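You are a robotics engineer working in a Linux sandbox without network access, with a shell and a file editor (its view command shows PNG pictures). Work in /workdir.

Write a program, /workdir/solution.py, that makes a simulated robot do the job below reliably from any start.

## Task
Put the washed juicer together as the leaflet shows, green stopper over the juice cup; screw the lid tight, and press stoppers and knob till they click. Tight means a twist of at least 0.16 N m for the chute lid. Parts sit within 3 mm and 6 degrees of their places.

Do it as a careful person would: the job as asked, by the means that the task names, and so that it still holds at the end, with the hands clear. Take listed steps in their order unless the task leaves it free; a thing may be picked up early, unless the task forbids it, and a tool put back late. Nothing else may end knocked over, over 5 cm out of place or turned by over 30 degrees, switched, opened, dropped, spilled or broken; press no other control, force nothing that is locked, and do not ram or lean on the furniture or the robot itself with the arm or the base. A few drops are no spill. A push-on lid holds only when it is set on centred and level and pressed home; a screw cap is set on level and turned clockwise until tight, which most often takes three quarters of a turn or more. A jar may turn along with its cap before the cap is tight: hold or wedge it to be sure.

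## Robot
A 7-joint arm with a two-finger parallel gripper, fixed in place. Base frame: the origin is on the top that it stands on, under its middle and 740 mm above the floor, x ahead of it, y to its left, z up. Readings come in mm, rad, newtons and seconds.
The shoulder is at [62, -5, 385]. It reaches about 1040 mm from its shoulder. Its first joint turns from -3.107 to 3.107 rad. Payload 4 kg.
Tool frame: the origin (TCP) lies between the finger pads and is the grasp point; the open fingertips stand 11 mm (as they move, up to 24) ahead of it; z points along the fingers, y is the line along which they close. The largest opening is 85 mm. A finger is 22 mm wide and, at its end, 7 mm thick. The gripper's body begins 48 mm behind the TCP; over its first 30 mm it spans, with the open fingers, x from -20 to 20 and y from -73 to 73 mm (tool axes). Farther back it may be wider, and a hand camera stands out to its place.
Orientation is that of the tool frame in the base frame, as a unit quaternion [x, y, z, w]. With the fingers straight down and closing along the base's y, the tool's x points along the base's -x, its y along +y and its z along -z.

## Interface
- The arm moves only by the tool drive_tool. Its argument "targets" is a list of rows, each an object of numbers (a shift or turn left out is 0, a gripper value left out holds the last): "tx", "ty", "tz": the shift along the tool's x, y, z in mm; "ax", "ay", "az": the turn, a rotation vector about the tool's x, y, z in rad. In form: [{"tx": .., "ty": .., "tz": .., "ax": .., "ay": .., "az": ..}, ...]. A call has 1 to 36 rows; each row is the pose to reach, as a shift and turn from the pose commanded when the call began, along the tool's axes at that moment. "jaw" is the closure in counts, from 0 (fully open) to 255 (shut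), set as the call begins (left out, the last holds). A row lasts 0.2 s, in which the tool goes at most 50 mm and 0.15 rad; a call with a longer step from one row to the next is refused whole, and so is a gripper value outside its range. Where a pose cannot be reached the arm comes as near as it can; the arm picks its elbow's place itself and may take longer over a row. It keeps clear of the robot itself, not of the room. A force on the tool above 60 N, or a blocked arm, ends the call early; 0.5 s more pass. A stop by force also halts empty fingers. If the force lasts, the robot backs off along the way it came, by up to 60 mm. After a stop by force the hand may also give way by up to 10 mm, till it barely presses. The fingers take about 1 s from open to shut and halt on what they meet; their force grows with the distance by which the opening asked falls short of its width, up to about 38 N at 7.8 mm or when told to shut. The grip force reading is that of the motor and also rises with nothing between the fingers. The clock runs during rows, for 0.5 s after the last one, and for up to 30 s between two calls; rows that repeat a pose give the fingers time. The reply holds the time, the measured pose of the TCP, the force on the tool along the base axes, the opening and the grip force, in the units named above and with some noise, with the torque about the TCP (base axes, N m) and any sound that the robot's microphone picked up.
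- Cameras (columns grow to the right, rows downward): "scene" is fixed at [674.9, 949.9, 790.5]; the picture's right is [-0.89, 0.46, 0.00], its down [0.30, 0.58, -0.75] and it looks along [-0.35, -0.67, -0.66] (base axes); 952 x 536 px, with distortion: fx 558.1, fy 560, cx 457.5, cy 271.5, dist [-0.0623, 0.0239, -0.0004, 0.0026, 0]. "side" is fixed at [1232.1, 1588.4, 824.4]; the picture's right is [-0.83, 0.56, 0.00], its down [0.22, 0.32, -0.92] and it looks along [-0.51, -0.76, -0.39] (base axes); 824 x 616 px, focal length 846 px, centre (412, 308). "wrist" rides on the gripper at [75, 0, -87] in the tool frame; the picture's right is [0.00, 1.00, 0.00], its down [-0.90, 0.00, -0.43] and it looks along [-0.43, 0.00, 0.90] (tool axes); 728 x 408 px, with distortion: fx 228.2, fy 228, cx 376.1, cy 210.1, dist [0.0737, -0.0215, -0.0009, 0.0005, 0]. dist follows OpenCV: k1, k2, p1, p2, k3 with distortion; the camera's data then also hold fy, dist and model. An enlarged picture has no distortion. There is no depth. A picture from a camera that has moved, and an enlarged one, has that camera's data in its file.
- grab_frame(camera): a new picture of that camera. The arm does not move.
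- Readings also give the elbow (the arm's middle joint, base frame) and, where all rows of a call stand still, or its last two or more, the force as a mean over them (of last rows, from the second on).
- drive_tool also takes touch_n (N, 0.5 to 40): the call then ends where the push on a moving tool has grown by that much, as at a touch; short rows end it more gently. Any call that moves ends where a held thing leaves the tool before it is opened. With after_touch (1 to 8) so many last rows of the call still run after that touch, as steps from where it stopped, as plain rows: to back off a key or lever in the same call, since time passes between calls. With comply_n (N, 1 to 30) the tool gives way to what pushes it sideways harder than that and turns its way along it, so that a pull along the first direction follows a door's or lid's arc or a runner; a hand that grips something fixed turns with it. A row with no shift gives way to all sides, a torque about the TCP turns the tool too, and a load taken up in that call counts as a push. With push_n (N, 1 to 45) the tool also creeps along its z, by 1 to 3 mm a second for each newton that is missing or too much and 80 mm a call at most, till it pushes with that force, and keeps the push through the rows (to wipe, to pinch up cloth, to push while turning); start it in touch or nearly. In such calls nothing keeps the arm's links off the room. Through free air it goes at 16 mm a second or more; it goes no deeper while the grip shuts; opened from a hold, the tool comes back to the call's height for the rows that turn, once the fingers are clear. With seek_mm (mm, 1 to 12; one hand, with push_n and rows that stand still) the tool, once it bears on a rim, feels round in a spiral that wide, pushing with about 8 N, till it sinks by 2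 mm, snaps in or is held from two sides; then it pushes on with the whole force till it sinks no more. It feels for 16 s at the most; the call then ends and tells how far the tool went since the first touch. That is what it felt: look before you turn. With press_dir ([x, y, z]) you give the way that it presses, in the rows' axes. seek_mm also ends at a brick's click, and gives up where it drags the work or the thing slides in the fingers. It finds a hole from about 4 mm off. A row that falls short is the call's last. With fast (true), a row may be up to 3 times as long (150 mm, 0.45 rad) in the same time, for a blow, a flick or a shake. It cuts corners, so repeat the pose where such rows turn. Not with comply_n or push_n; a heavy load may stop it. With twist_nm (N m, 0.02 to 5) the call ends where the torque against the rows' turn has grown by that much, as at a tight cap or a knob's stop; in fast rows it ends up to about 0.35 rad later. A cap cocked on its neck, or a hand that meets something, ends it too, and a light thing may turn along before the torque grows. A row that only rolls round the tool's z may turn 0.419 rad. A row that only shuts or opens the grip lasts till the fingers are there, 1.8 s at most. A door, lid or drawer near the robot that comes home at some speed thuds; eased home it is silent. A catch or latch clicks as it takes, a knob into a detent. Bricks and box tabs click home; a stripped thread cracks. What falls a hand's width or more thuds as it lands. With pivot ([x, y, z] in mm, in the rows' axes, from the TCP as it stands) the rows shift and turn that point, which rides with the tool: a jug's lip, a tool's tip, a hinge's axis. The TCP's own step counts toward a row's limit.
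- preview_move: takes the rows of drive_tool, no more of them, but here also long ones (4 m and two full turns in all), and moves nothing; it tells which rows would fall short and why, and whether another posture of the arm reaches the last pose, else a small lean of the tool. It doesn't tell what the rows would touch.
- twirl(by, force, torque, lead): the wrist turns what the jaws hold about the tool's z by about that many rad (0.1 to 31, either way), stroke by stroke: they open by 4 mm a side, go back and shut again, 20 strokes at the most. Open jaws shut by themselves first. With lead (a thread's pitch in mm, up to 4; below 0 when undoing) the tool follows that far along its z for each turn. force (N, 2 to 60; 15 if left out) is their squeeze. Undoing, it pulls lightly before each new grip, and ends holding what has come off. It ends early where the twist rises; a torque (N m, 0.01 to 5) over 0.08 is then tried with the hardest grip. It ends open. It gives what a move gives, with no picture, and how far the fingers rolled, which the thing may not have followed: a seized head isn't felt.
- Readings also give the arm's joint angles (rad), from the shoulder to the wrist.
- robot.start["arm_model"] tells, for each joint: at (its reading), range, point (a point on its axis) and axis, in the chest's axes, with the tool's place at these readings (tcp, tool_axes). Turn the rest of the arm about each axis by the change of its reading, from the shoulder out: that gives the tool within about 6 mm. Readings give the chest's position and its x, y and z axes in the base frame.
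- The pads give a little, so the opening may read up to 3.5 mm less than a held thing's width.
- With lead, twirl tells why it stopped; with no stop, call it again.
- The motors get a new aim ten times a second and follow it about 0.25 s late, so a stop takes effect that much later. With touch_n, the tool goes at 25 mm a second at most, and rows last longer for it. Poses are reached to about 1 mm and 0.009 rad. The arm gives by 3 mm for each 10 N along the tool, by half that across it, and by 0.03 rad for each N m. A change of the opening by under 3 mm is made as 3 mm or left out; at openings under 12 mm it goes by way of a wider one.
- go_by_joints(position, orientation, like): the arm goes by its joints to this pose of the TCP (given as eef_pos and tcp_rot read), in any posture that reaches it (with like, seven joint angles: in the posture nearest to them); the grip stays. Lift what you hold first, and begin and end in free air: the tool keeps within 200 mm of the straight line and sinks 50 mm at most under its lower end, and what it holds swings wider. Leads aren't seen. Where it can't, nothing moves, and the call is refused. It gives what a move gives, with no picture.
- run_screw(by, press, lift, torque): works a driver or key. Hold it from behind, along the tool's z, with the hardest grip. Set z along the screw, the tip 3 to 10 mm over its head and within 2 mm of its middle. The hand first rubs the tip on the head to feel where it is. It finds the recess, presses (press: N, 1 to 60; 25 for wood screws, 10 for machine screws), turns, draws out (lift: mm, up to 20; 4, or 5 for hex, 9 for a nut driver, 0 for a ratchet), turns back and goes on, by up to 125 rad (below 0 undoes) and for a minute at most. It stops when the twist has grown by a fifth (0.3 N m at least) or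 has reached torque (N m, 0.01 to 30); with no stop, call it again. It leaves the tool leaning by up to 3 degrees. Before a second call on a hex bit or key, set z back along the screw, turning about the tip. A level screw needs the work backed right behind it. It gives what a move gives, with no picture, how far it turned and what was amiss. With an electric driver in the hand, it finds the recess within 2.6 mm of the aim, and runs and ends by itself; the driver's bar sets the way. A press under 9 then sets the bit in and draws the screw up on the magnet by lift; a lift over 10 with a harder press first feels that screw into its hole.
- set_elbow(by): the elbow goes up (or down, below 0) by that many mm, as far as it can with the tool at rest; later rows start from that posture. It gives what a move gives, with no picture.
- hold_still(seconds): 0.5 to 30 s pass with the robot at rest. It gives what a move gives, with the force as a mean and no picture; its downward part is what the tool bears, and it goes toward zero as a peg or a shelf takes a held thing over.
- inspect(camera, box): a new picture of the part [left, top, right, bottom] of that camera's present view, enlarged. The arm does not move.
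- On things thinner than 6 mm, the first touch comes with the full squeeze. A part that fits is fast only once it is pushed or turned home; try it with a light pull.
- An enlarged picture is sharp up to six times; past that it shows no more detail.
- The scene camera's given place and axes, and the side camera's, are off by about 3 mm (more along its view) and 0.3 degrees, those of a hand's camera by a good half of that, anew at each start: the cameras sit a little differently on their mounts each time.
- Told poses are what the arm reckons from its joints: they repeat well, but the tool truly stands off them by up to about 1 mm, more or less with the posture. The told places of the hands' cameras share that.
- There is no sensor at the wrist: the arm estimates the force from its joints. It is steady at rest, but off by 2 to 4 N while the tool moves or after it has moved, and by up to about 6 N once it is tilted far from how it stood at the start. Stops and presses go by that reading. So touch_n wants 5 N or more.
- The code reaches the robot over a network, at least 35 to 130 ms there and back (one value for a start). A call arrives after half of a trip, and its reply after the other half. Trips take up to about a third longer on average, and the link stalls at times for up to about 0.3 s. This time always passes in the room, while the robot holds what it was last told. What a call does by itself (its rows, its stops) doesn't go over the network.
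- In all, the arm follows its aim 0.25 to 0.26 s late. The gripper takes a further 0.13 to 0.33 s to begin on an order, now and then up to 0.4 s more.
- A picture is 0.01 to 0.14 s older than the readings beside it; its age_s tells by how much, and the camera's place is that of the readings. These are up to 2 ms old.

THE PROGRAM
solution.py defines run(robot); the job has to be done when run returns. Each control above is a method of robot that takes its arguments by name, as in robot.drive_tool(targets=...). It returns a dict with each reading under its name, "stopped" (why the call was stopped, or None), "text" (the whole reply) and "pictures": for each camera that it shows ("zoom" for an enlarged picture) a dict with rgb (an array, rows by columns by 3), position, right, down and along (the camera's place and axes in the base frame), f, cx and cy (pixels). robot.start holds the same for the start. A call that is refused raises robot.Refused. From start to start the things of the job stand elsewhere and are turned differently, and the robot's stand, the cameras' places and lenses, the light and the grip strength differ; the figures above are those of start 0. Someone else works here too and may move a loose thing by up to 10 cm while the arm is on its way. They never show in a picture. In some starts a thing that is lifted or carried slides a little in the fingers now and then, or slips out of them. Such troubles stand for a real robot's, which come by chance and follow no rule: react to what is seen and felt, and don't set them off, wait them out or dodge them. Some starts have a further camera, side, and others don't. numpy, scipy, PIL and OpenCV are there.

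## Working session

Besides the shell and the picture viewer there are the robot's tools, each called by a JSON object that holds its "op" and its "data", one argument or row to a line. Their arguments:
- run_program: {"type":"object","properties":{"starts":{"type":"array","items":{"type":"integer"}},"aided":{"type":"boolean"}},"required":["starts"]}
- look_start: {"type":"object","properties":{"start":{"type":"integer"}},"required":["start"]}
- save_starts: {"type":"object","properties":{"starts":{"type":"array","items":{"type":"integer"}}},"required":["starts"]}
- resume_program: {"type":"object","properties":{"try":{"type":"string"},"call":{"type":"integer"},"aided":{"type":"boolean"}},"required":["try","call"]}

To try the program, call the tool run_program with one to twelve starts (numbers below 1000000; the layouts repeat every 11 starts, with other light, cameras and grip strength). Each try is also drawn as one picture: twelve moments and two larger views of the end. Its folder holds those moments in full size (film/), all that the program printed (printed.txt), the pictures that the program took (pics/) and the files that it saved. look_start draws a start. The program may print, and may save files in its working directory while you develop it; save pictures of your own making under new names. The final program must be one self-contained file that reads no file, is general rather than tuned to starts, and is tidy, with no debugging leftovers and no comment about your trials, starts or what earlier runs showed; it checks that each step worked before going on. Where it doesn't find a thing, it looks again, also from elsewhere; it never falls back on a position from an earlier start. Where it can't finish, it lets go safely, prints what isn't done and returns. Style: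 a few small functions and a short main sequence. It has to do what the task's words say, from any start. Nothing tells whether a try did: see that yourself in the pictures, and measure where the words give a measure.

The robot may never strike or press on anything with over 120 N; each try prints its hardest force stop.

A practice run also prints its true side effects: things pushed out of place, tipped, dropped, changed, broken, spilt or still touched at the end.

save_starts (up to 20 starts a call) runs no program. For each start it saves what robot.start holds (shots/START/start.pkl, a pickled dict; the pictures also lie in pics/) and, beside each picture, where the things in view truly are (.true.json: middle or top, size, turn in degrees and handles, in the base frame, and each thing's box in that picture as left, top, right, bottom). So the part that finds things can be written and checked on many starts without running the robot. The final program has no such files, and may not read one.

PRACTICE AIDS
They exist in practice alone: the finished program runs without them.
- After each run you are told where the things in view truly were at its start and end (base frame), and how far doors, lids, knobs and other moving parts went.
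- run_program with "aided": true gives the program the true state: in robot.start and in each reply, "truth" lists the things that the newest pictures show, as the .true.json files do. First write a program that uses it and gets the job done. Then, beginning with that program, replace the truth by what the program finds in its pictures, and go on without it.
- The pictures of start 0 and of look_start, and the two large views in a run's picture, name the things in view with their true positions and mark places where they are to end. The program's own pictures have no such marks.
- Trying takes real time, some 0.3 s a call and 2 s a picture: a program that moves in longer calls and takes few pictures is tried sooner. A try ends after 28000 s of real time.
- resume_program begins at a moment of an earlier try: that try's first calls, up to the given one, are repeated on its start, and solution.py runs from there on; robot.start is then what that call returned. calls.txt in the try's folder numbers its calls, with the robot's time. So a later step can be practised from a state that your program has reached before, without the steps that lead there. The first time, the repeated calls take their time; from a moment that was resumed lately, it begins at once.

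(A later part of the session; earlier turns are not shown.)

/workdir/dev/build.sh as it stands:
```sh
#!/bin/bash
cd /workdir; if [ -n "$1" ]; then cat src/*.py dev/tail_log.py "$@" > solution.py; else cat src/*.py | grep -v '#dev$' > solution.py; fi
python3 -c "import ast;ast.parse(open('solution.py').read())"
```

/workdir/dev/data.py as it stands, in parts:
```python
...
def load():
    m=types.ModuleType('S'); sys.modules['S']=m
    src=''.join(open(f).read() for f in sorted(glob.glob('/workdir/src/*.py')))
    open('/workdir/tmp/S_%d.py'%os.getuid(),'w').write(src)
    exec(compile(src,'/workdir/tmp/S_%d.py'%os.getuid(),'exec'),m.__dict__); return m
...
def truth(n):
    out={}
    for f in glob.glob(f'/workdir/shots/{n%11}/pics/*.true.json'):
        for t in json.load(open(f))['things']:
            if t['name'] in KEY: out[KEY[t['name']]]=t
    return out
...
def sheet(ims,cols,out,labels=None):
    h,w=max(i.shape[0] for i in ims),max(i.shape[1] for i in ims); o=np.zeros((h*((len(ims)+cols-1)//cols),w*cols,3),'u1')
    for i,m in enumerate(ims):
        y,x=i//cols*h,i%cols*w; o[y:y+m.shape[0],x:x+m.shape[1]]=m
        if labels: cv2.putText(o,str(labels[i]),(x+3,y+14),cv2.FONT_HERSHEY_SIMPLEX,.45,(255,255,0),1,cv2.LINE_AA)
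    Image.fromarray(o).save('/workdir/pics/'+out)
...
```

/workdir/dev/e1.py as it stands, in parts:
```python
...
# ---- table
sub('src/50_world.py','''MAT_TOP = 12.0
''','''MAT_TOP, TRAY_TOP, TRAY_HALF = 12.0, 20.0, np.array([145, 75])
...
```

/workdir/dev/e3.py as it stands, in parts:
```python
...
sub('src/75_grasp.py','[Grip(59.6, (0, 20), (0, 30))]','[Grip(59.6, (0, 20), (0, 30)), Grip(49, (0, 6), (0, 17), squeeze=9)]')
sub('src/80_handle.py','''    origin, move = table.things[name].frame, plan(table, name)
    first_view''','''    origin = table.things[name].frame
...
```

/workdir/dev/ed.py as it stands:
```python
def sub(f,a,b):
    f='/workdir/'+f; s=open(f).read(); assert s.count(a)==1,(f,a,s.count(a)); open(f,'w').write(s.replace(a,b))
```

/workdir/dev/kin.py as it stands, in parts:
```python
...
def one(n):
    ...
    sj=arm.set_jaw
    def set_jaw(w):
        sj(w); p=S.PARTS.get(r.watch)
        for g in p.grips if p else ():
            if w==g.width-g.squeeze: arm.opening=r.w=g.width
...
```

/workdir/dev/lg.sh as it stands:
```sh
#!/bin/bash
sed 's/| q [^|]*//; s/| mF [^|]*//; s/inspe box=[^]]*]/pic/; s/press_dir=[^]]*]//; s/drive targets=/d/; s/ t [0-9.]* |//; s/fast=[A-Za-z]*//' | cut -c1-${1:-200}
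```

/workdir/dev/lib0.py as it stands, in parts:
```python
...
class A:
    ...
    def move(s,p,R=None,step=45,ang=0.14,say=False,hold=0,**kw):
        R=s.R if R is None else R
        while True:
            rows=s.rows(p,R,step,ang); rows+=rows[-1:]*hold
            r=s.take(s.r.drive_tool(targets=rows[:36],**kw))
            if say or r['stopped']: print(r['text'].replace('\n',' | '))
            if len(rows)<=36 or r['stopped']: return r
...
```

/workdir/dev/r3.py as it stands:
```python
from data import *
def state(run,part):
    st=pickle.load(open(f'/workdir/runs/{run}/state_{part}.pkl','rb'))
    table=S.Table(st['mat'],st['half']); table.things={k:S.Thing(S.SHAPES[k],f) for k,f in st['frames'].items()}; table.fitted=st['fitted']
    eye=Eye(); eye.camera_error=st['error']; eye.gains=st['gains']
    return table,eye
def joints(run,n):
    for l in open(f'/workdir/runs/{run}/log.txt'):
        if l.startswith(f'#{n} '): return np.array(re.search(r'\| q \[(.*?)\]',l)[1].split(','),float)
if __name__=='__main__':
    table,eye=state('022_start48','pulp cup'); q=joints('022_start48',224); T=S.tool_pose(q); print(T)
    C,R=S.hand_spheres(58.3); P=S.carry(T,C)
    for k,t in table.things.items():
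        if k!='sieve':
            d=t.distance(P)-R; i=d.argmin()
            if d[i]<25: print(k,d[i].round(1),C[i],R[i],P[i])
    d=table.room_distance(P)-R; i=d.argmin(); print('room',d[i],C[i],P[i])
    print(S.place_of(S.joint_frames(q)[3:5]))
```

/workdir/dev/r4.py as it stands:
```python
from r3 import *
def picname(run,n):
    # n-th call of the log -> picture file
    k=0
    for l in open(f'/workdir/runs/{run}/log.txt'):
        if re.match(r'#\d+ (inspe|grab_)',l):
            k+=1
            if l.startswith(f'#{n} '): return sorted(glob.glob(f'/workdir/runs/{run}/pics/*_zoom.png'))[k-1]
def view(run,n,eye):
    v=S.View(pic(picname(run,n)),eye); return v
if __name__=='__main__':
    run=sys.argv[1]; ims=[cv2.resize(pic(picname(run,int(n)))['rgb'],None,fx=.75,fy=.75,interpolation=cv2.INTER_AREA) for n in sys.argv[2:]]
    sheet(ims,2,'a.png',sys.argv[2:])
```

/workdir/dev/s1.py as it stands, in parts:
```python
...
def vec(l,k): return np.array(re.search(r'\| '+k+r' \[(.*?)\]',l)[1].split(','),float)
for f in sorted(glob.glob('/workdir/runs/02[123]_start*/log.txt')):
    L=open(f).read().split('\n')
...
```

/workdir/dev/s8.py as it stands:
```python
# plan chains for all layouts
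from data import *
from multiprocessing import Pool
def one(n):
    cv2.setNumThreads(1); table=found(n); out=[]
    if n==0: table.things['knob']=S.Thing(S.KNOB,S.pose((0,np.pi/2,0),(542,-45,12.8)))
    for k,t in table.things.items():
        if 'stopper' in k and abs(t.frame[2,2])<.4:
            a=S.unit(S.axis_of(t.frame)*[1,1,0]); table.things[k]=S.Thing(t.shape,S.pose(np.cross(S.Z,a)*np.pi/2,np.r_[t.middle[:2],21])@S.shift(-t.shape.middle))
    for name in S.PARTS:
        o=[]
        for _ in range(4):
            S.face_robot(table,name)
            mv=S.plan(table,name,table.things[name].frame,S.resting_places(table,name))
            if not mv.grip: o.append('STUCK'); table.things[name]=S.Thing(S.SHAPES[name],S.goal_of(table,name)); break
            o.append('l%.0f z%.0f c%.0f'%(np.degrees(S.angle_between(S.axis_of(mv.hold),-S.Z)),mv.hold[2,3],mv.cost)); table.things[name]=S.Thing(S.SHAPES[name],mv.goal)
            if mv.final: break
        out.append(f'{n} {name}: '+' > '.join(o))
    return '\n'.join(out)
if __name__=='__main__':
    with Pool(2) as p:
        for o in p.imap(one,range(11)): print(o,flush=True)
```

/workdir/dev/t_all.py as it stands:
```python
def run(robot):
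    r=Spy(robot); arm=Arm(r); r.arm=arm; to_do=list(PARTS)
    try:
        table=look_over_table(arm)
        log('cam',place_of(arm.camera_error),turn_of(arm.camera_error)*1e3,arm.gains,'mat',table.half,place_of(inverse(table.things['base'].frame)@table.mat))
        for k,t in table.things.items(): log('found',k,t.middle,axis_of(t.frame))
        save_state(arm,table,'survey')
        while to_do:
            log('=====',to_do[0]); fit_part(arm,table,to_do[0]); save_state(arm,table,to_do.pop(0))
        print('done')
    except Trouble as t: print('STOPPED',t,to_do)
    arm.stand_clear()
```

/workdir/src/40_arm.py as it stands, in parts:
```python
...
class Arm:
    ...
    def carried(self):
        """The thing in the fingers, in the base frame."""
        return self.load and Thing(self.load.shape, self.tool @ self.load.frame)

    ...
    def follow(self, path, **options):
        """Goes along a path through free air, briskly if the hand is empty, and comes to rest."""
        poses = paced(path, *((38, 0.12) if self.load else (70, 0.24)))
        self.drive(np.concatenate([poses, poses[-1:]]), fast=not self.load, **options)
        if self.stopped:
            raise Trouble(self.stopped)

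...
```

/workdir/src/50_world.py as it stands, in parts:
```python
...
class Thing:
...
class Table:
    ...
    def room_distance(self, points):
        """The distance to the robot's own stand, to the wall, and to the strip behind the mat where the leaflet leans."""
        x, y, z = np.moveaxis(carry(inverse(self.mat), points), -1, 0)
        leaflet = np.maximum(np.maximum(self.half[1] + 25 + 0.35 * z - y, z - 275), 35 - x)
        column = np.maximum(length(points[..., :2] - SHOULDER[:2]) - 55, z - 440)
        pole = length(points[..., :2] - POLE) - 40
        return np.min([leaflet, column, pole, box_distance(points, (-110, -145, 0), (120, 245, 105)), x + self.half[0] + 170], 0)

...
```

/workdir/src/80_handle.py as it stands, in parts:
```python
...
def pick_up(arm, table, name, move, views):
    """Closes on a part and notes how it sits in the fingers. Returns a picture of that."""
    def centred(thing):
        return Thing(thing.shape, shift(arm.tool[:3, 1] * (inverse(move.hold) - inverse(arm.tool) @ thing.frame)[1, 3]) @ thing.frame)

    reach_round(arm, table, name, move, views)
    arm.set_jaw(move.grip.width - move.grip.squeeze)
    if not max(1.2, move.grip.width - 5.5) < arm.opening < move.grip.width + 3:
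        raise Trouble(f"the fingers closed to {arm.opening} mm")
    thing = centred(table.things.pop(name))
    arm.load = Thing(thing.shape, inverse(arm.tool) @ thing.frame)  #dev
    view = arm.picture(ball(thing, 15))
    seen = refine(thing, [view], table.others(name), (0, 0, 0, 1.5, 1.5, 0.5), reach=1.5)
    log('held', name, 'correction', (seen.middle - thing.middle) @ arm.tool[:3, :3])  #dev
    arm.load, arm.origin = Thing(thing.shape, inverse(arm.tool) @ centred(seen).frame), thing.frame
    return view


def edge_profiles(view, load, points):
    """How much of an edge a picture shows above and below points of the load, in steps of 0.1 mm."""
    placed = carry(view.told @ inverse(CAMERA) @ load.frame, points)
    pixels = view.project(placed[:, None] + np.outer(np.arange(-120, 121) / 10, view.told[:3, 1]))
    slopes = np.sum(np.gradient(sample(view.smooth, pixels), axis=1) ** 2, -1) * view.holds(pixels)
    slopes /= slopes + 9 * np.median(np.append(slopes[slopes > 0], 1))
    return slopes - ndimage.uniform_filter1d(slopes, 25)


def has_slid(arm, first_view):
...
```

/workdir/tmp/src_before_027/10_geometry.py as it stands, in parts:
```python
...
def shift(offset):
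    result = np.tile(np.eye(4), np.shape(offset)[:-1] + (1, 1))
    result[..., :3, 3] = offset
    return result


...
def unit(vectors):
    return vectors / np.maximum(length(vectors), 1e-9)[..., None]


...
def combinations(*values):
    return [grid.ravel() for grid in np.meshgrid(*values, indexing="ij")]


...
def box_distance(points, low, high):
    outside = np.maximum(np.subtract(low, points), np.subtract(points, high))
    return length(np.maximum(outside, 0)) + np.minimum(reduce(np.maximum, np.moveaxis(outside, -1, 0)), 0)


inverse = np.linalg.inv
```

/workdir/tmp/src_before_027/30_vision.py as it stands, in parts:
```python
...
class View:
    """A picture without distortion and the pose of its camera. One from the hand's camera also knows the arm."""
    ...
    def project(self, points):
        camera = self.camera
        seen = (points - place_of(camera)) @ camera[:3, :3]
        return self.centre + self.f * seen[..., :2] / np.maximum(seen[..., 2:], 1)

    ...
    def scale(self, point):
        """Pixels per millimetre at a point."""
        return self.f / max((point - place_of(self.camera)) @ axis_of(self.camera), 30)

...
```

View /workdir/pics/a.png

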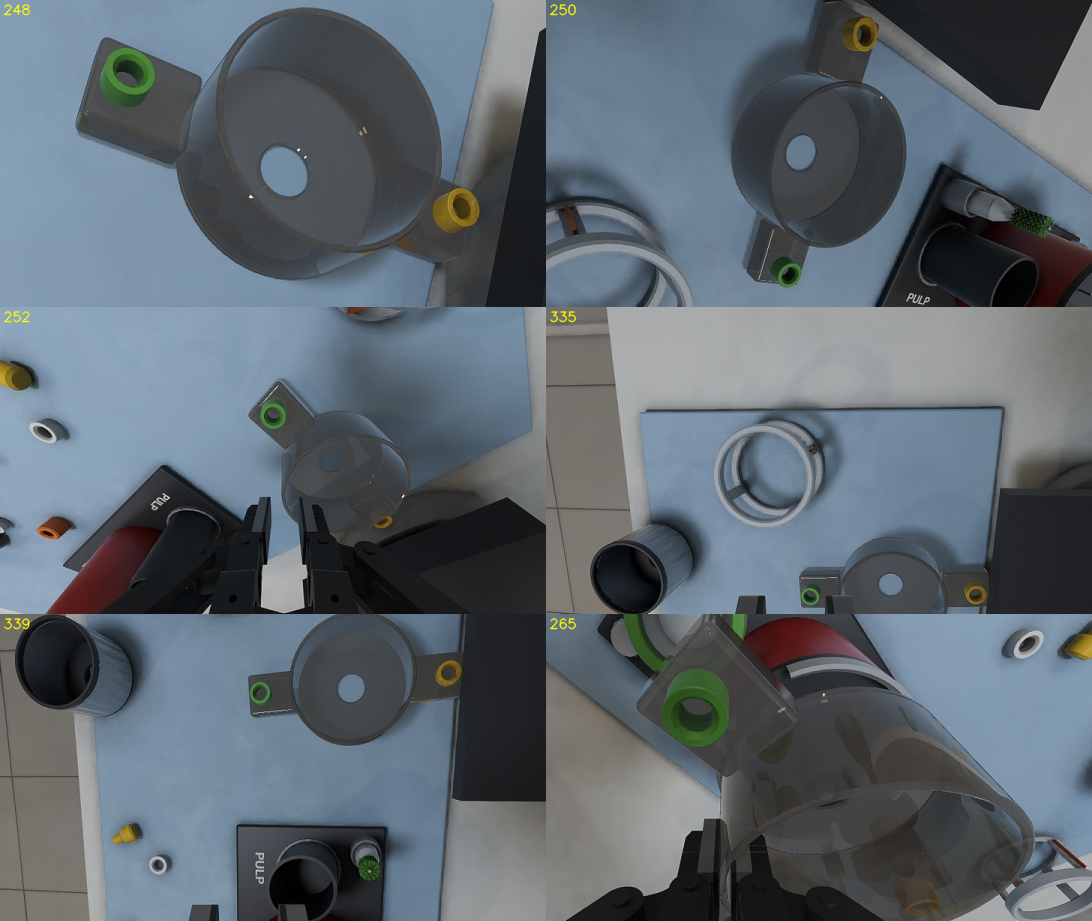

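```bash
cd /workdir/dev && export OMP_NUM_THREADS=1 OPENBLAS_NUM_THREADS=1; python3 - <<'E'
from r4 import *
ims=[]
for n in (1,4,6,8):
    st=pickle.load(open(f'/workdir/shots/{n}/start.pkl','rb'))
    for cam in ('scene','side'):
        if cam in st['pictures']:
            v=S.View(st['pictures'][cam]); c=v.project(np.array([0,30,80.])); r=330*v.scale(np.array([0,0,80.])); k=260/r
            M=np.array([[k,0,260-k*c[0]],[0,k,200-k*c[1]]]); im=cv2.warpAffine(v.rgb,M,(520,400),flags=cv2.INTER_CUBIC)
            P=np.transpose(S.combinations((-110,120),(-145,245),(0,105)))
            for p in v.project(P)*k+M[:,2]: cv2.circle(im,tuple(p.astype(int)),3,(255,0,255),-1)
            ims.append(np.clip(255*(im/255)**.6,0,255).astype('u1'))
sheet(ims[:6],3,'a.png')
E
```

```text
(no output)
```

View /workdir/pics/a.png

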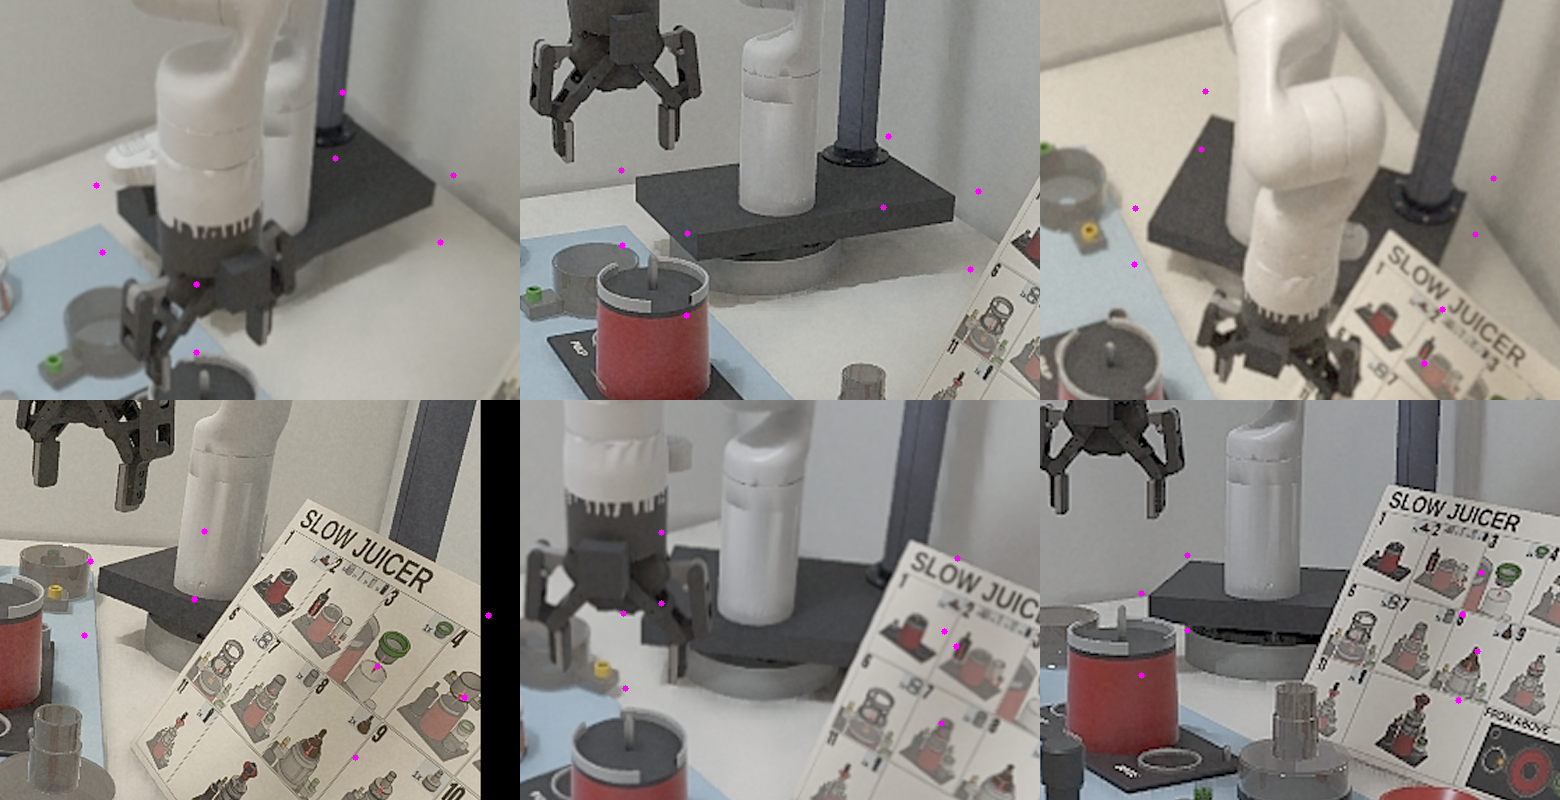

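```bash
cd /workdir/dev && export OMP_NUM_THREADS=1 OPENBLAS_NUM_THREADS=1; python3 - <<'E'
from r4 import *
run='026_start67'; table,eye=state(run,'sieve')
def ray(v,px):
    c=v.camera; d=c[:3,:3]@np.r_[(np.array(px)-v.centre)/v.f,1]; return c[:3,3],d/np.linalg.norm(d)
def at(v,px,z): o,d=ray(v,px); return o+d*(z-o[2])/d[2]
V={n:view(run,n,eye) for n in (248,250,335,339,252)}
for z in (95,100,105):
    print(z,at(V[339],(453/.75,185/.75),z),at(V[339],(462/.75,0),z),at(V[335],((1000-546)/.75,(489-307)/.75),z),at(V[250],((1040-546)/.75,108/.75),z))
for z in (60,65,70): print(z,at(V[250],((998-546)/.75,104/.75),z))
ims=[]
for n in (248,250,335,339):
    v=V[n]; im=np.clip(255*(v.rgb/255)**.45,0,255).astype('u1'); ims.append(im)
sheet(ims,2,'a.png')
E
```

```text
95 [ 120.23 -134.38   95.  ] [ -13.36 -138.31   95.  ] [ -92.25 -136.18   95.  ] [ 129.99 -125.01   95.  ]
100 [ 119.9  -135.38  100.  ] [ -12.04 -139.26  100.  ] [ -93.06 -137.32  100.  ] [ 122.77 -127.3   100.  ]
105 [ 119.57 -136.38  105.  ] [ -10.73 -140.21  105.  ] [ -93.86 -138.47  105.  ] [ 115.55 -129.6   105.  ]
60 [ 130.28 -126.46   60.  ]
65 [ 124.12 -128.39   65.  ]
70 [ 117.95 -130.32   70.  ]
```

View /workdir/pics/a.png

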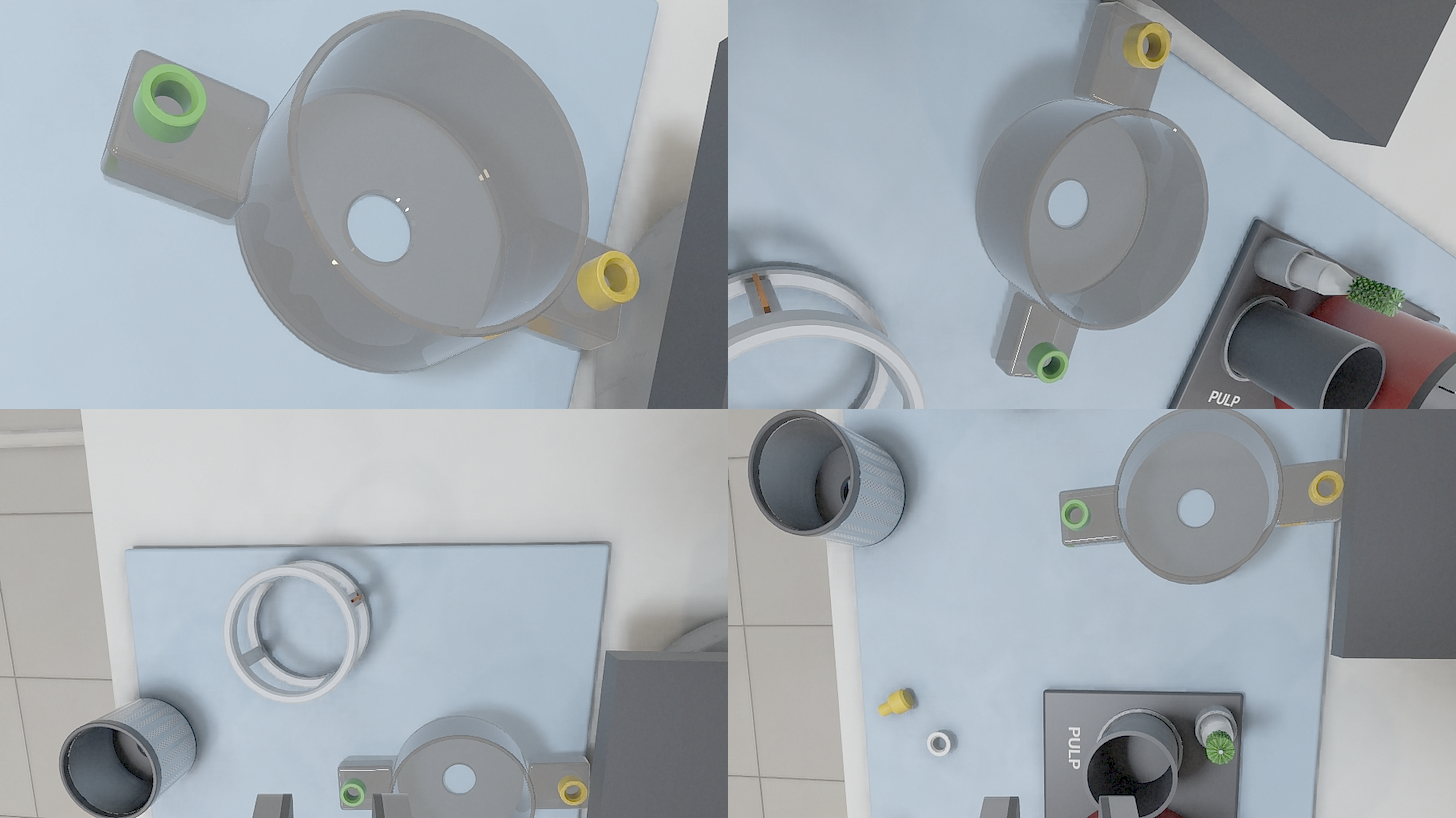

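```bash
cd /workdir && ls shots; grep "^found drum" runs/026_start67/log.txt runs/022_start45/log.txt; grep -n "TROUBLE\|doubtful" runs/026_start67/log.txt | head -20; cd dev; python3 - <<'E'
from data import *
print(truth(1)['drum'])
for run in ('026_start67','022_start45'):
    for st in ('survey','knob','brush','juice cup','pulp cup','sieve'):
        print(run,st,pickle.load(open(f'/workdir/runs/{run}/state_{st}.pkl','rb'))['frames']['drum'][:3,3])
E
```

```text
0
1
10
2
3
4
5
6
7
8
9
runs/026_start67/log.txt:found drum [  68.88 -237.99   39.5 ] [0. 0. 1.]
runs/022_start45/log.txt:found drum [  70.09 -238.29   39.5 ] [0. 0. 1.]
60:doubtful ['drum'] ['drum']
69:TROUBLE knob: the drum had moved
80:doubtful [] []
135:doubtful [] []
178:doubtful [] []
225:doubtful [] []
255:doubtful [] []
297:doubtful [] []
328:doubtful [] []
365:doubtful [] []
412:TROUBLE drum: it slid in the fingers
424:doubtful [] []
470:TROUBLE drum: it does not go in
487:TROUBLE drum: it is not where I last saw it
497:doubtful [] []
544:TROUBLE drum: it does not go in
561:TROUBLE drum: it is not where I last saw it
572:doubtful [] []
612:doubtful [] []
671:doubtful [] []
{'name': 'juicer drum', 'centre': [69.0, -238.0, 40.0], 'size': [188.0, 103.0, 55.0], 'yaw': -82.0, 'tilt': 0, 'foot_top_z': [12.0, 67.0], 'box': [373, 150, 446, 205]}
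026_start67 survey [  68.88 -237.99   12.  ]
026_start67 knob [  13.86 -217.25   12.  ]
026_start67 brush [  13.86 -217.25   12.  ]
026_start67 juice cup [  13.86 -217.25   12.  ]
026_start67 pulp cup [  13.86 -217.25   12.  ]
026_start67 sieve [  13.86 -217.25   12.  ]
022_start45 survey [  70.09 -238.29   12.  ]
022_start45 knob [  70.09 -238.29   12.  ]
022_start45 brush [  70.09 -238.29   12.  ]
022_start45 juice cup [  70.09 -238.29   12.  ]
022_start45 pulp cup [  70.09 -238.29   12.  ]
022_start45 sieve [  70.09 -238.29   12.  ]
```

```bash
cd /workdir && grep -B4 "TROUBLE" runs/026_start68/log.txt | dev/lg.sh 200 | head -20; grep -B30 "TROUBLE seal" runs/026_start73/log.txt | dev/lg.sh 200 | grep -v "touch_n=10"; cd dev;  sed -i 's/02\[123\]_start/026_start/' s1.py; export OMP_NUM_THREADS=1 OPENBLAS_NUM_THREADS=1; python3 s1.py
```

```text
#206 d15  p [243.4, -170.5, 87.1] | F [1.9, -1.0, -2.4] | T [0.21, 0.27, 0.03] | w 4.0 | gf 27.0 | 
#207 d2 touch_n=10 p [243.6, -171.1, 65.4] | F [2.0, -0.5, -1.6] | T [0.0, 0.31, 0.21] | w 4.0 | gf 27.4 | 
#208 d4 touch_n=7 p [244.1, -171.1, 63.2] | F [1.4, 0.3, -2.1] | T [-0.12, 0.3, 0.01] | w 4.0 | gf 27.5 | stopped in row 3 TOUCH | 
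down off [ 0.33 -0.52  2.62]
TROUBLE drum: it slid in the fingers
down off [ 0.38 -0.16 -3.96]
#394 d4 p [422.9, -74.4, 216.0] | F [0.7, -0.1, -0.3] | T [0.13, 0.09, -0.2] | w 18.9 | gf 0.0 | 
#395 d2  p [444.9, -78.8, 273.7] | F [-0.3, -0.3, -0.7] | T [0.07, -0.07, -0.11] | w 18.9 | gf 0.1 | 
#396 pic  TRUE [261.0, -484.0, 22.0] tilt 180 yaw -69.0
#397 d8  p [410.3, 4.5, 249.6] | F [-0.3, 0.1, 0.9] | T [0.2, -0.04, 0.09] | w 18.9 | gf 0.0 | 
#398 pic  TRUE [261.0, -484.0, 22.0] tilt 180 yaw -69.0
study seal [0.01] [423.79 -75.66 137.7 ] [0. 0. 1.]
#399 d9  p [535.7, 54.4, 402.8] | F [-0.6, 0.6, 0.6] | T [-0.23, -0.13, -0.22] | w 18.9 | gf 0.0 | 
#400 pic  TRUE [261.0, -484.0, 22.0] tilt 180 yaw -69.0
#401 set_e by=200 p [535.6, 54.9, 402.4] | F [-0.1, 0.2, 0.6] | T [0.11, 0.11, -0.13] | w 18.9 | gf 0.0 | out of reach, approached as far as the arm can row 1 | 
#402 d5  p [565.9, -120.4, 401.7] | F [-0.1, 0.1, 0.2] | T [-0.24, 0.0, -0.1] | w 18.9 | gf 0.1 | 
#403 pic  TRUE [261.0, -484.0, 22.0] tilt 180 yaw -69.0
#404 d5  p [390.9, -88.2, 402.8] | F [1.1, -0.1, 0.6] | T [0.08, 0.24, -0.03] | w 18.9 | gf 0.1 | 
#405 pic  TRUE [261.0, -484.0, 22.0] tilt 180 yaw -69.0
#406 d5  p [421.7, -264.5, 403.2] | F [0.0, -0.3, 0.1] | T [-0.04, 0.09, 0.11] | w 18.9 | gf 0.0 | 
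#407 pic  TRUE [261.0, -484.0, 22.0] tilt 180 yaw -69.0
#408 d5  p [247.0, -233.8, 402.3] | F [-0.8, -1.1, 1.2] | T [0.23, -0.17, -0.02] | w 18.9 | gf 0.0 | 
#409 pic  TRUE [261.0, -484.0, 22.0] tilt 180 yaw -69.0
#410 d6  p [105.4, -449.4, 410.1] | F [0.2, 0.6, 0.8] | T [0.14, 0.09, -0.17] | w 18.9 | gf 0.0 | 
#411 pic  TRUE [261.0, -484.0, 22.0] tilt 180 yaw -69.0
#412 d3  p [216.9, -442.4, 407.9] | F [-1.3, -0.7, -0.8] | T [-0.21, -0.29, -0.22] | w 18.9 | gf 0.1 | 
#413 pic  TRUE [261.0, -484.0, 22.0] tilt 180 yaw -69.0
#414 d5  p [173.9, -305.2, 402.3] | F [-0.1, -0.8, 0.7] | T [0.15, 0.03, -0.11] | w 18.9 | gf 0.1 | 
#415 pic  TRUE [261.0, -484.0, 22.0] tilt 180 yaw -69.0
#416 d12  p [683.1, -4.8, 398.4] | F [0.0, -0.6, -0.4] | T [-0.09, -0.09, -0.28] | w 18.9 | gf 0.0 | 
#417 pic  TRUE [261.0, -484.0, 22.0] tilt 180 yaw -69.0
#418 d5  p [680.1, 199.8, 403.0] | F [1.1, -0.4, 0.3] | T [0.11, -0.12, -0.07] | w 18.9 | gf 0.0 | 
#419 pic  TRUE [261.0, -484.0, 22.0] tilt 180 yaw -69.0
#420 d3  p [752.8, 141.3, 390.0] | F [-0.4, 0.0, 1.3] | T [-0.19, -0.07, -0.29] | w 18.9 | gf 0.0 | 
#421 pic  TRUE [261.0, -484.0, 22.0] tilt 180 yaw -69.0
TROUBLE seal: it is not where I last saw it
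026_start65/ yello 1 F 41 Fs 18.7 | prev F 36 Fs 16.0 | w 86.1 sink 1.1 tilt -4.0>-4.5 zero 1.3
026_start65/ green 1 F 45 Fs 19.7 | prev F 39 Fs 17.0 | w 86.1 sink 1.2 tilt -3.8>-4.5 zero -2.1
026_start67/ yello 1 F 45 Fs 22.3 | prev F 39 Fs 19.0 | w 86.1 sink 3.7 tilt -3.2>-4.3 zero 3.8
026_start67/ green 1 F 48 Fs 19.2 | prev F 42 Fs 17.0 | w 86.1 sink 1.2 tilt -3.6>-4.8 zero 1.6
026_start68/ yello 1 F 40 Fs 20.7 | prev F 35 Fs 16.2 | w 86.0 sink 1.1 tilt -3.5>-4.2 zero 0.8
026_start68/ green 1 F 42 Fs 19.2 | prev F 34 Fs 14.6 | w 86.0 sink 1.0 tilt -3.5>-3.9 zero -1.7
026_start73/ yello 1 F 36 Fs 19.2 | prev F 31 Fs 15.1 | w 85.8 sink 1.5 tilt -3.7>-4.5 zero 0.9
026_start73/ green 1 F 42 Fs 17.6 | prev F 38 Fs 16.6 | w 85.8 sink 1.1 tilt -3.4>-4.1 zero -0.1
```

```bash
cd /workdir && sed -n '/===== seal/,/TROUBLE seal/p' runs/026_start73/log.txt | dev/lg.sh 200 | grep -v "touch_n=10" | head -52 | tail -42; sed -n '/===== drum/,/TROUBLE drum/p' runs/026_start68/log.txt | dev/lg.sh 200 | grep -v "touch_n=10" | sed -n '12,26p'
```

```text
study seal [0.55] [ 657.09 -189.79   10.66] [-0.72  0.69 -0.  ]
plan seal 10 inf
plan seal 0 6.3
plan via 10 [0. 0. 1.] 19.3
#340 d13  jaw=143 p [638.3, -249.1, 176.1] | F [-0.5, -0.2, 0.7] | T [0.13, -0.28, 0.11] | w 37.4 | gf 0.1 | 
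#341 d6  jaw=143 p [623.9, -156.9, 79.0] | F [0.4, -0.3, 1.2] | T [0.19, 0.12, 0.12] | w 37.4 | gf 0.1 | 
#342 pic  TRUE [657.0, -190.0, 11.0] tilt 90 yaw 46.0
doubtful [] []
#343 pic  TRUE [657.0, -190.0, 11.0] tilt 90 yaw 46.0
before seal 0.15 0.15 [0. 0. 0.] [ 657.09 -189.79   11.74] [-0.72  0.69 -0.  ]
#346 d4 touch_n=9 p [646.8, -180.6, 28.5] | F [-0.9, 1.5, 1.2] | T [-0.13, 0.07, 0.17] | w 37.4 | gf 0.0 | 
#349 d1 jaw=200 p [647.4, -180.8, 29.3] | F [-1.1, 0.2, 0.5] | T [-0.19, -0.08, 0.0] | w 21.1 | gf 14.0 | 
#350 pic  TRUE [657.0, -190.0, 12.0] tilt 90 yaw 47.0 true-believed in tool [-0.21 -0.02 -0.17] tilt 90.3
held seal correction [-0.03 -0.3   0.02]
#351 d3  p [647.2, -181.1, 79.3] | F [0.2, 0.3, 1.6] | T [-0.06, 0.01, -0.05] | w 21.1 | gf 14.0 | 
#352 set_e by=200 p [647.4, -181.1, 79.2] | F [-0.4, 0.0, 0.3] | T [0.03, -0.1, 0.08] | w 21.1 | gf 14.3 | out of reach, approached as far as the arm can row 1 | 
#353 d6  p [647.2, -181.7, 211.1] | F [0.3, -0.3, 1.2] | T [0.01, 0.15, 0.03] | w 21.1 | gf 14.5 | 
#354 go_by p [518.6, -391.7, 173.5] | F [0.6, 0.9, 1.0] | T [0.15, 0.18, 0.09] | w 21.1 | gf 14.0 | 
#355 go_by p [337.3, -453.4, 157.1] | F [0.1, -0.5, 0.6] | T [0.24, 0.08, 0.07] | w 21.1 | gf 13.9 | 
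#356 go_by p [199.2, -421.5, 205.6] | F [-0.5, -0.6, 1.0] | T [0.28, 0.12, 0.14] | w 21.1 | gf 14.4 | 
#357 d6  p [198.7, -422.6, 61.4] | F [-0.9, -0.3, 2.3] | T [0.18, 0.29, 0.15] | w 21.1 | gf 13.4 | 
#359 d4 touch_n=7 p [199.0, -422.2, 35.0] | F [-0.9, -0.6, 2.5] | T [0.08, 0.24, 0.5] | w 21.1 | gf 14.1 | stopped in row 4 TOUCH | 
down off [-0.02 -0.07 -0.17]
#360 d1 jaw=159 p [198.9, -422.1, 34.9] | F [-0.6, -0.8, 1.8] | T [0.07, 0.24, 0.51] | w 31.8 | gf 0.2 | 
#361 d4 p [155.4, -398.0, 68.4] | F [-0.4, -1.0, 1.3] | T [0.27, 0.08, 0.17] | w 31.8 | gf 0.1 | 
#362 set_e by=200 p [155.4, -396.8, 68.3] | F [-0.3, -0.2, 1.9] | T [0.21, 0.28, 0.1] | w 31.8 | gf 0.1 | out of reach, approached as far as the arm can row 1 | 
#363 d14  p [202.4, -377.5, 159.4] | F [1.0, 0.3, 0.9] | T [-0.06, 0.28, -0.02] | w 31.8 | gf 0.0 | 
#364 d8  p [181.6, -434.0, 155.0] | F [-1.0, -0.2, 1.2] | T [-0.15, -0.02, -0.18] | w 31.8 | gf 0.1 | 
#365 pic  TRUE [215.0, -431.0, 22.0] tilt 180 yaw -59.0
#366 d12  p [245.5, -552.6, 186.3] | F [0.2, -0.2, -0.8] | T [0.19, 0.14, -0.1] | w 31.8 | gf 0.1 | 
#367 d4  p [247.1, -427.0, 155.6] | F [-0.2, -0.7, 0.1] | T [0.03, -0.16, -0.05] | w 31.8 | gf 0.0 | 
#368 pic  TRUE [215.0, -431.0, 22.0] tilt 180 yaw -59.0
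study seal [0.55] [ 214.19 -431.03   21.78] [ 0. -0.  1.]
plan seal 10 6.3
#369 set_e by=200 p [248.1, -427.4, 155.0] | F [-0.1, -0.8, 0.3] | T [0.02, -0.09, -0.13] | w 31.8 | gf 0.1 | 
#370 d15  jaw=143 p [213.3, -431.2, 104.8] | F [0.1, -0.5, 0.1] | T [-0.03, 0.15, -0.04] | w 38.1 | gf 0.0 | 
#371 pic  TRUE [215.0, -431.0, 22.0] tilt 180 yaw -59.0
doubtful [] []
#372 pic  TRUE [215.0, -431.0, 22.0] tilt 180 yaw -59.0
before seal 0.46 0.46 [0. 0. 0.] [ 214.19 -431.03   22.04] [ 0. -0.  1.]
#376 d4 touch_n=9 p [213.7, -431.1, 44.4] | F [-0.5, 0.5, 0.6] | T [-0.15, -0.09, 0.21] | w 38.1 | gf 0.0 | 
#380 d1 jaw=200 p [214.6, -430.9, 44.5] | F [-1.1, 1.2, -0.2] | T [-0.17, -0.28, 0.01] | w 18.9 | gf 0.0 | 
#193 pic  TRUE [198.0, -188.0, 40.0] tilt 0 yaw 100.0
before drum 0.63 0.67 [1. 0. 0.] [ 197.37 -188.62   39.5 ] [0. 0. 1.]
#196 d4 touch_n=9 p [243.9, -172.1, 60.4] | F [0.3, 0.1, 0.9] | T [-0.13, 0.24, 0.01] | w 18.4 | gf 0.1 | 
#199 d1 jaw=255 p [244.8, -171.4, 60.6] | F [-1.0, 1.8, -0.7] | T [-0.18, -0.08, 0.05] | w 4.4 | gf 28.4 | 
#200 pic  TRUE [198.0, -190.0, 40.0] tilt 1 yaw 102.0 true-believed in tool [ 1.38  0.59 -0.79] tilt 0.0
held drum correction [ 1.21  0.34 -0.26]
#201 d3  p [244.8, -171.9, 110.9] | F [1.3, -0.6, -1.7] | T [0.05, 0.18, -0.04] | w 4.4 | gf 27.9 | 
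#202 d18  p [350.7, 156.4, 215.8] | F [0.8, 1.4, -2.3] | T [-0.18, 0.2, 0.07] | w 4.0 | gf 27.6 | 
#203 pic  TRUE [302.0, 147.0, 195.0] tilt 3 yaw 91.0 true-believed in tool [-0.11 -0.2  -0.26] tilt 0.2
aim base [ 0.73 -0.18 -0.06]
#204 pic  TRUE [302.0, 147.0, 194.0] tilt 3 yaw 91.0 true-believed in tool [ 0.09 -0.2   0.72] tilt 0.2
kept load_06
slid? -4.9 0.67
#205 d3  p [351.2, 156.7, 266.1] | F [2.3, 0.8, -3.6] | T [0.15, 0.34, 0.0] | w 4.0 | gf 27.5 | 
#206 d15  p [243.4, -170.5, 87.1] | F [1.9, -1.0, -2.4] | T [0.21, 0.27, 0.03] | w 4.0 | gf 27.0 | 
```

```bash
cd /workdir/dev && python3 - <<'E'
from ed import sub
sub('src/50_world.py','box_distance(points, (-110, -145, 0), (120, 245, 105))','box_distance(points, (-110, -132, 0), (124, 245, 105))')
sub('src/80_handle.py','''    if not max(1.2, move.grip.width - 5.5) < arm.opening < move.grip.width + 3:
''','''    if arm.grip_force < 3 or not max(1.2, move.grip.width - 5.5) < arm.opening < move.grip.width + 3:
''')
sub('src/80_handle.py','''    arm.load, arm.origin = Thing(thing.shape, inverse(arm.tool) @ centred(seen).frame), thing.frame
    return view
''','''    arm.load, arm.origin = Thing(thing.shape, inverse(arm.tool) @ centred(seen).frame), thing.frame
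    draw_out(arm, table)
    return view


def draw_out(arm, table):
    """Brings the part in the fingers out from under the plate of the robot's stand, if it reaches under it."""
    ways = np.outer(np.arange(0, 60, 4), unit(arm.carried.middle * [1, 1, 0]))
    way = ways[np.argmax(table.room_distance(arm.carried.corners + ways[:, None]).min(1) > 4)]
    if way.any():
        arm.origin = shift(way) @ arm.origin
        arm.follow(shift([0 * Z, 6 * Z, 6 * Z + way]) @ arm.tool)
''')
E
cd /workdir
cd dev; export OMP_NUM_THREADS=1 OPENBLAS_NUM_THREADS=1; time timeout 570 python3 s8.py > ../tmp/plans_after.txt; diff ../tmp/plans_before.txt ../tmp/plans_after.txt | grep '^[<>]' | sort -k2,2n -k3,4 -s
```

```text
< 1 pulp cup: l90 z64 c9 > l23 z75 c5
> 1 pulp cup: l90 z64 c9 > l23 z72 c5
< 3 green stopper: l113 z17 c19 > l68 z33 c9
> 3 green stopper: l113 z17 c21 > l45 z32 c12
< 5 pusher: l112 z64 c11 > l68 z84 c6
> 5 pusher: l112 z64 c11 > l68 z90 c6
< 6 green stopper: l79 z19 c18 > l67 z33 c10
> 6 green stopper: l90 z23 c22 > l67 z33 c14
< 6 yellow stopper: l79 z19 c17 > l68 z33 c9
> 6 yellow stopper: l90 z14 c18 > l90 z26 c10
< 8 pulp cup: l90 z64 c12 > l79 z66 c8
> 8 pulp cup: l90 z64 c12 > l67 z82 c8
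< 9 green stopper: l79 z19 c17 > l56 z38 c9
> 9 green stopper: l79 z19 c22 > l67 z33 c14
< 10 auger: l0 z79 c3
< 10 brush: l23 z59 c5
< 10 drum: l0 z49 c2
< 10 green stopper: l79 z30 c13
< 10 hopper: l47 z43 c7
< 10 juice cup: l0 z69 c2
< 10 knob: l0 z28 c6
< 10 lid: l0 z108 c2
< 10 pulp cup: l11 z69 c2
< 10 pusher: l124 z68 c12 > l68 z84 c6
< 10 seal: l45 z27 c18 > l0 z33 c6
< 10 sieve: l0 z42 c8
< 10 strainer: l0 z84 c6
< 10 wiper: l0 z80 c5
< 10 yellow stopper: l90 z26 c11
real	9m30.037s
user	0m1.020s
sys	0m0.168s
```

```bash
cd /workdir && pkill -f s8.py; sleep 1; ps aux | grep -c "s8.py"; sed -i 's/^    def set_jaw(w):/    def set_jaw(w):/' dev/kin.py; cd dev; export OMP_NUM_THREADS=1 OPENBLAS_NUM_THREADS=1; time timeout 560 python3 kin.py 10 1; cd ..; dev/build.sh dev/t_all.py
```

```text
1
== 10 t 541 byj 3 elbow 1 cpu 142
  seal:plan seal 10 inf
  pusher:plan pusher 10 inf
== 1 t 553 byj 2 elbow 8 cpu 142
  pulp cup:plan pulp cup 10 inf
  pulp cup:route -4.4
  sieve:plan sieve 10 inf
real	3m11.233s
user	4m38.061s
sys	0m7.372s
```

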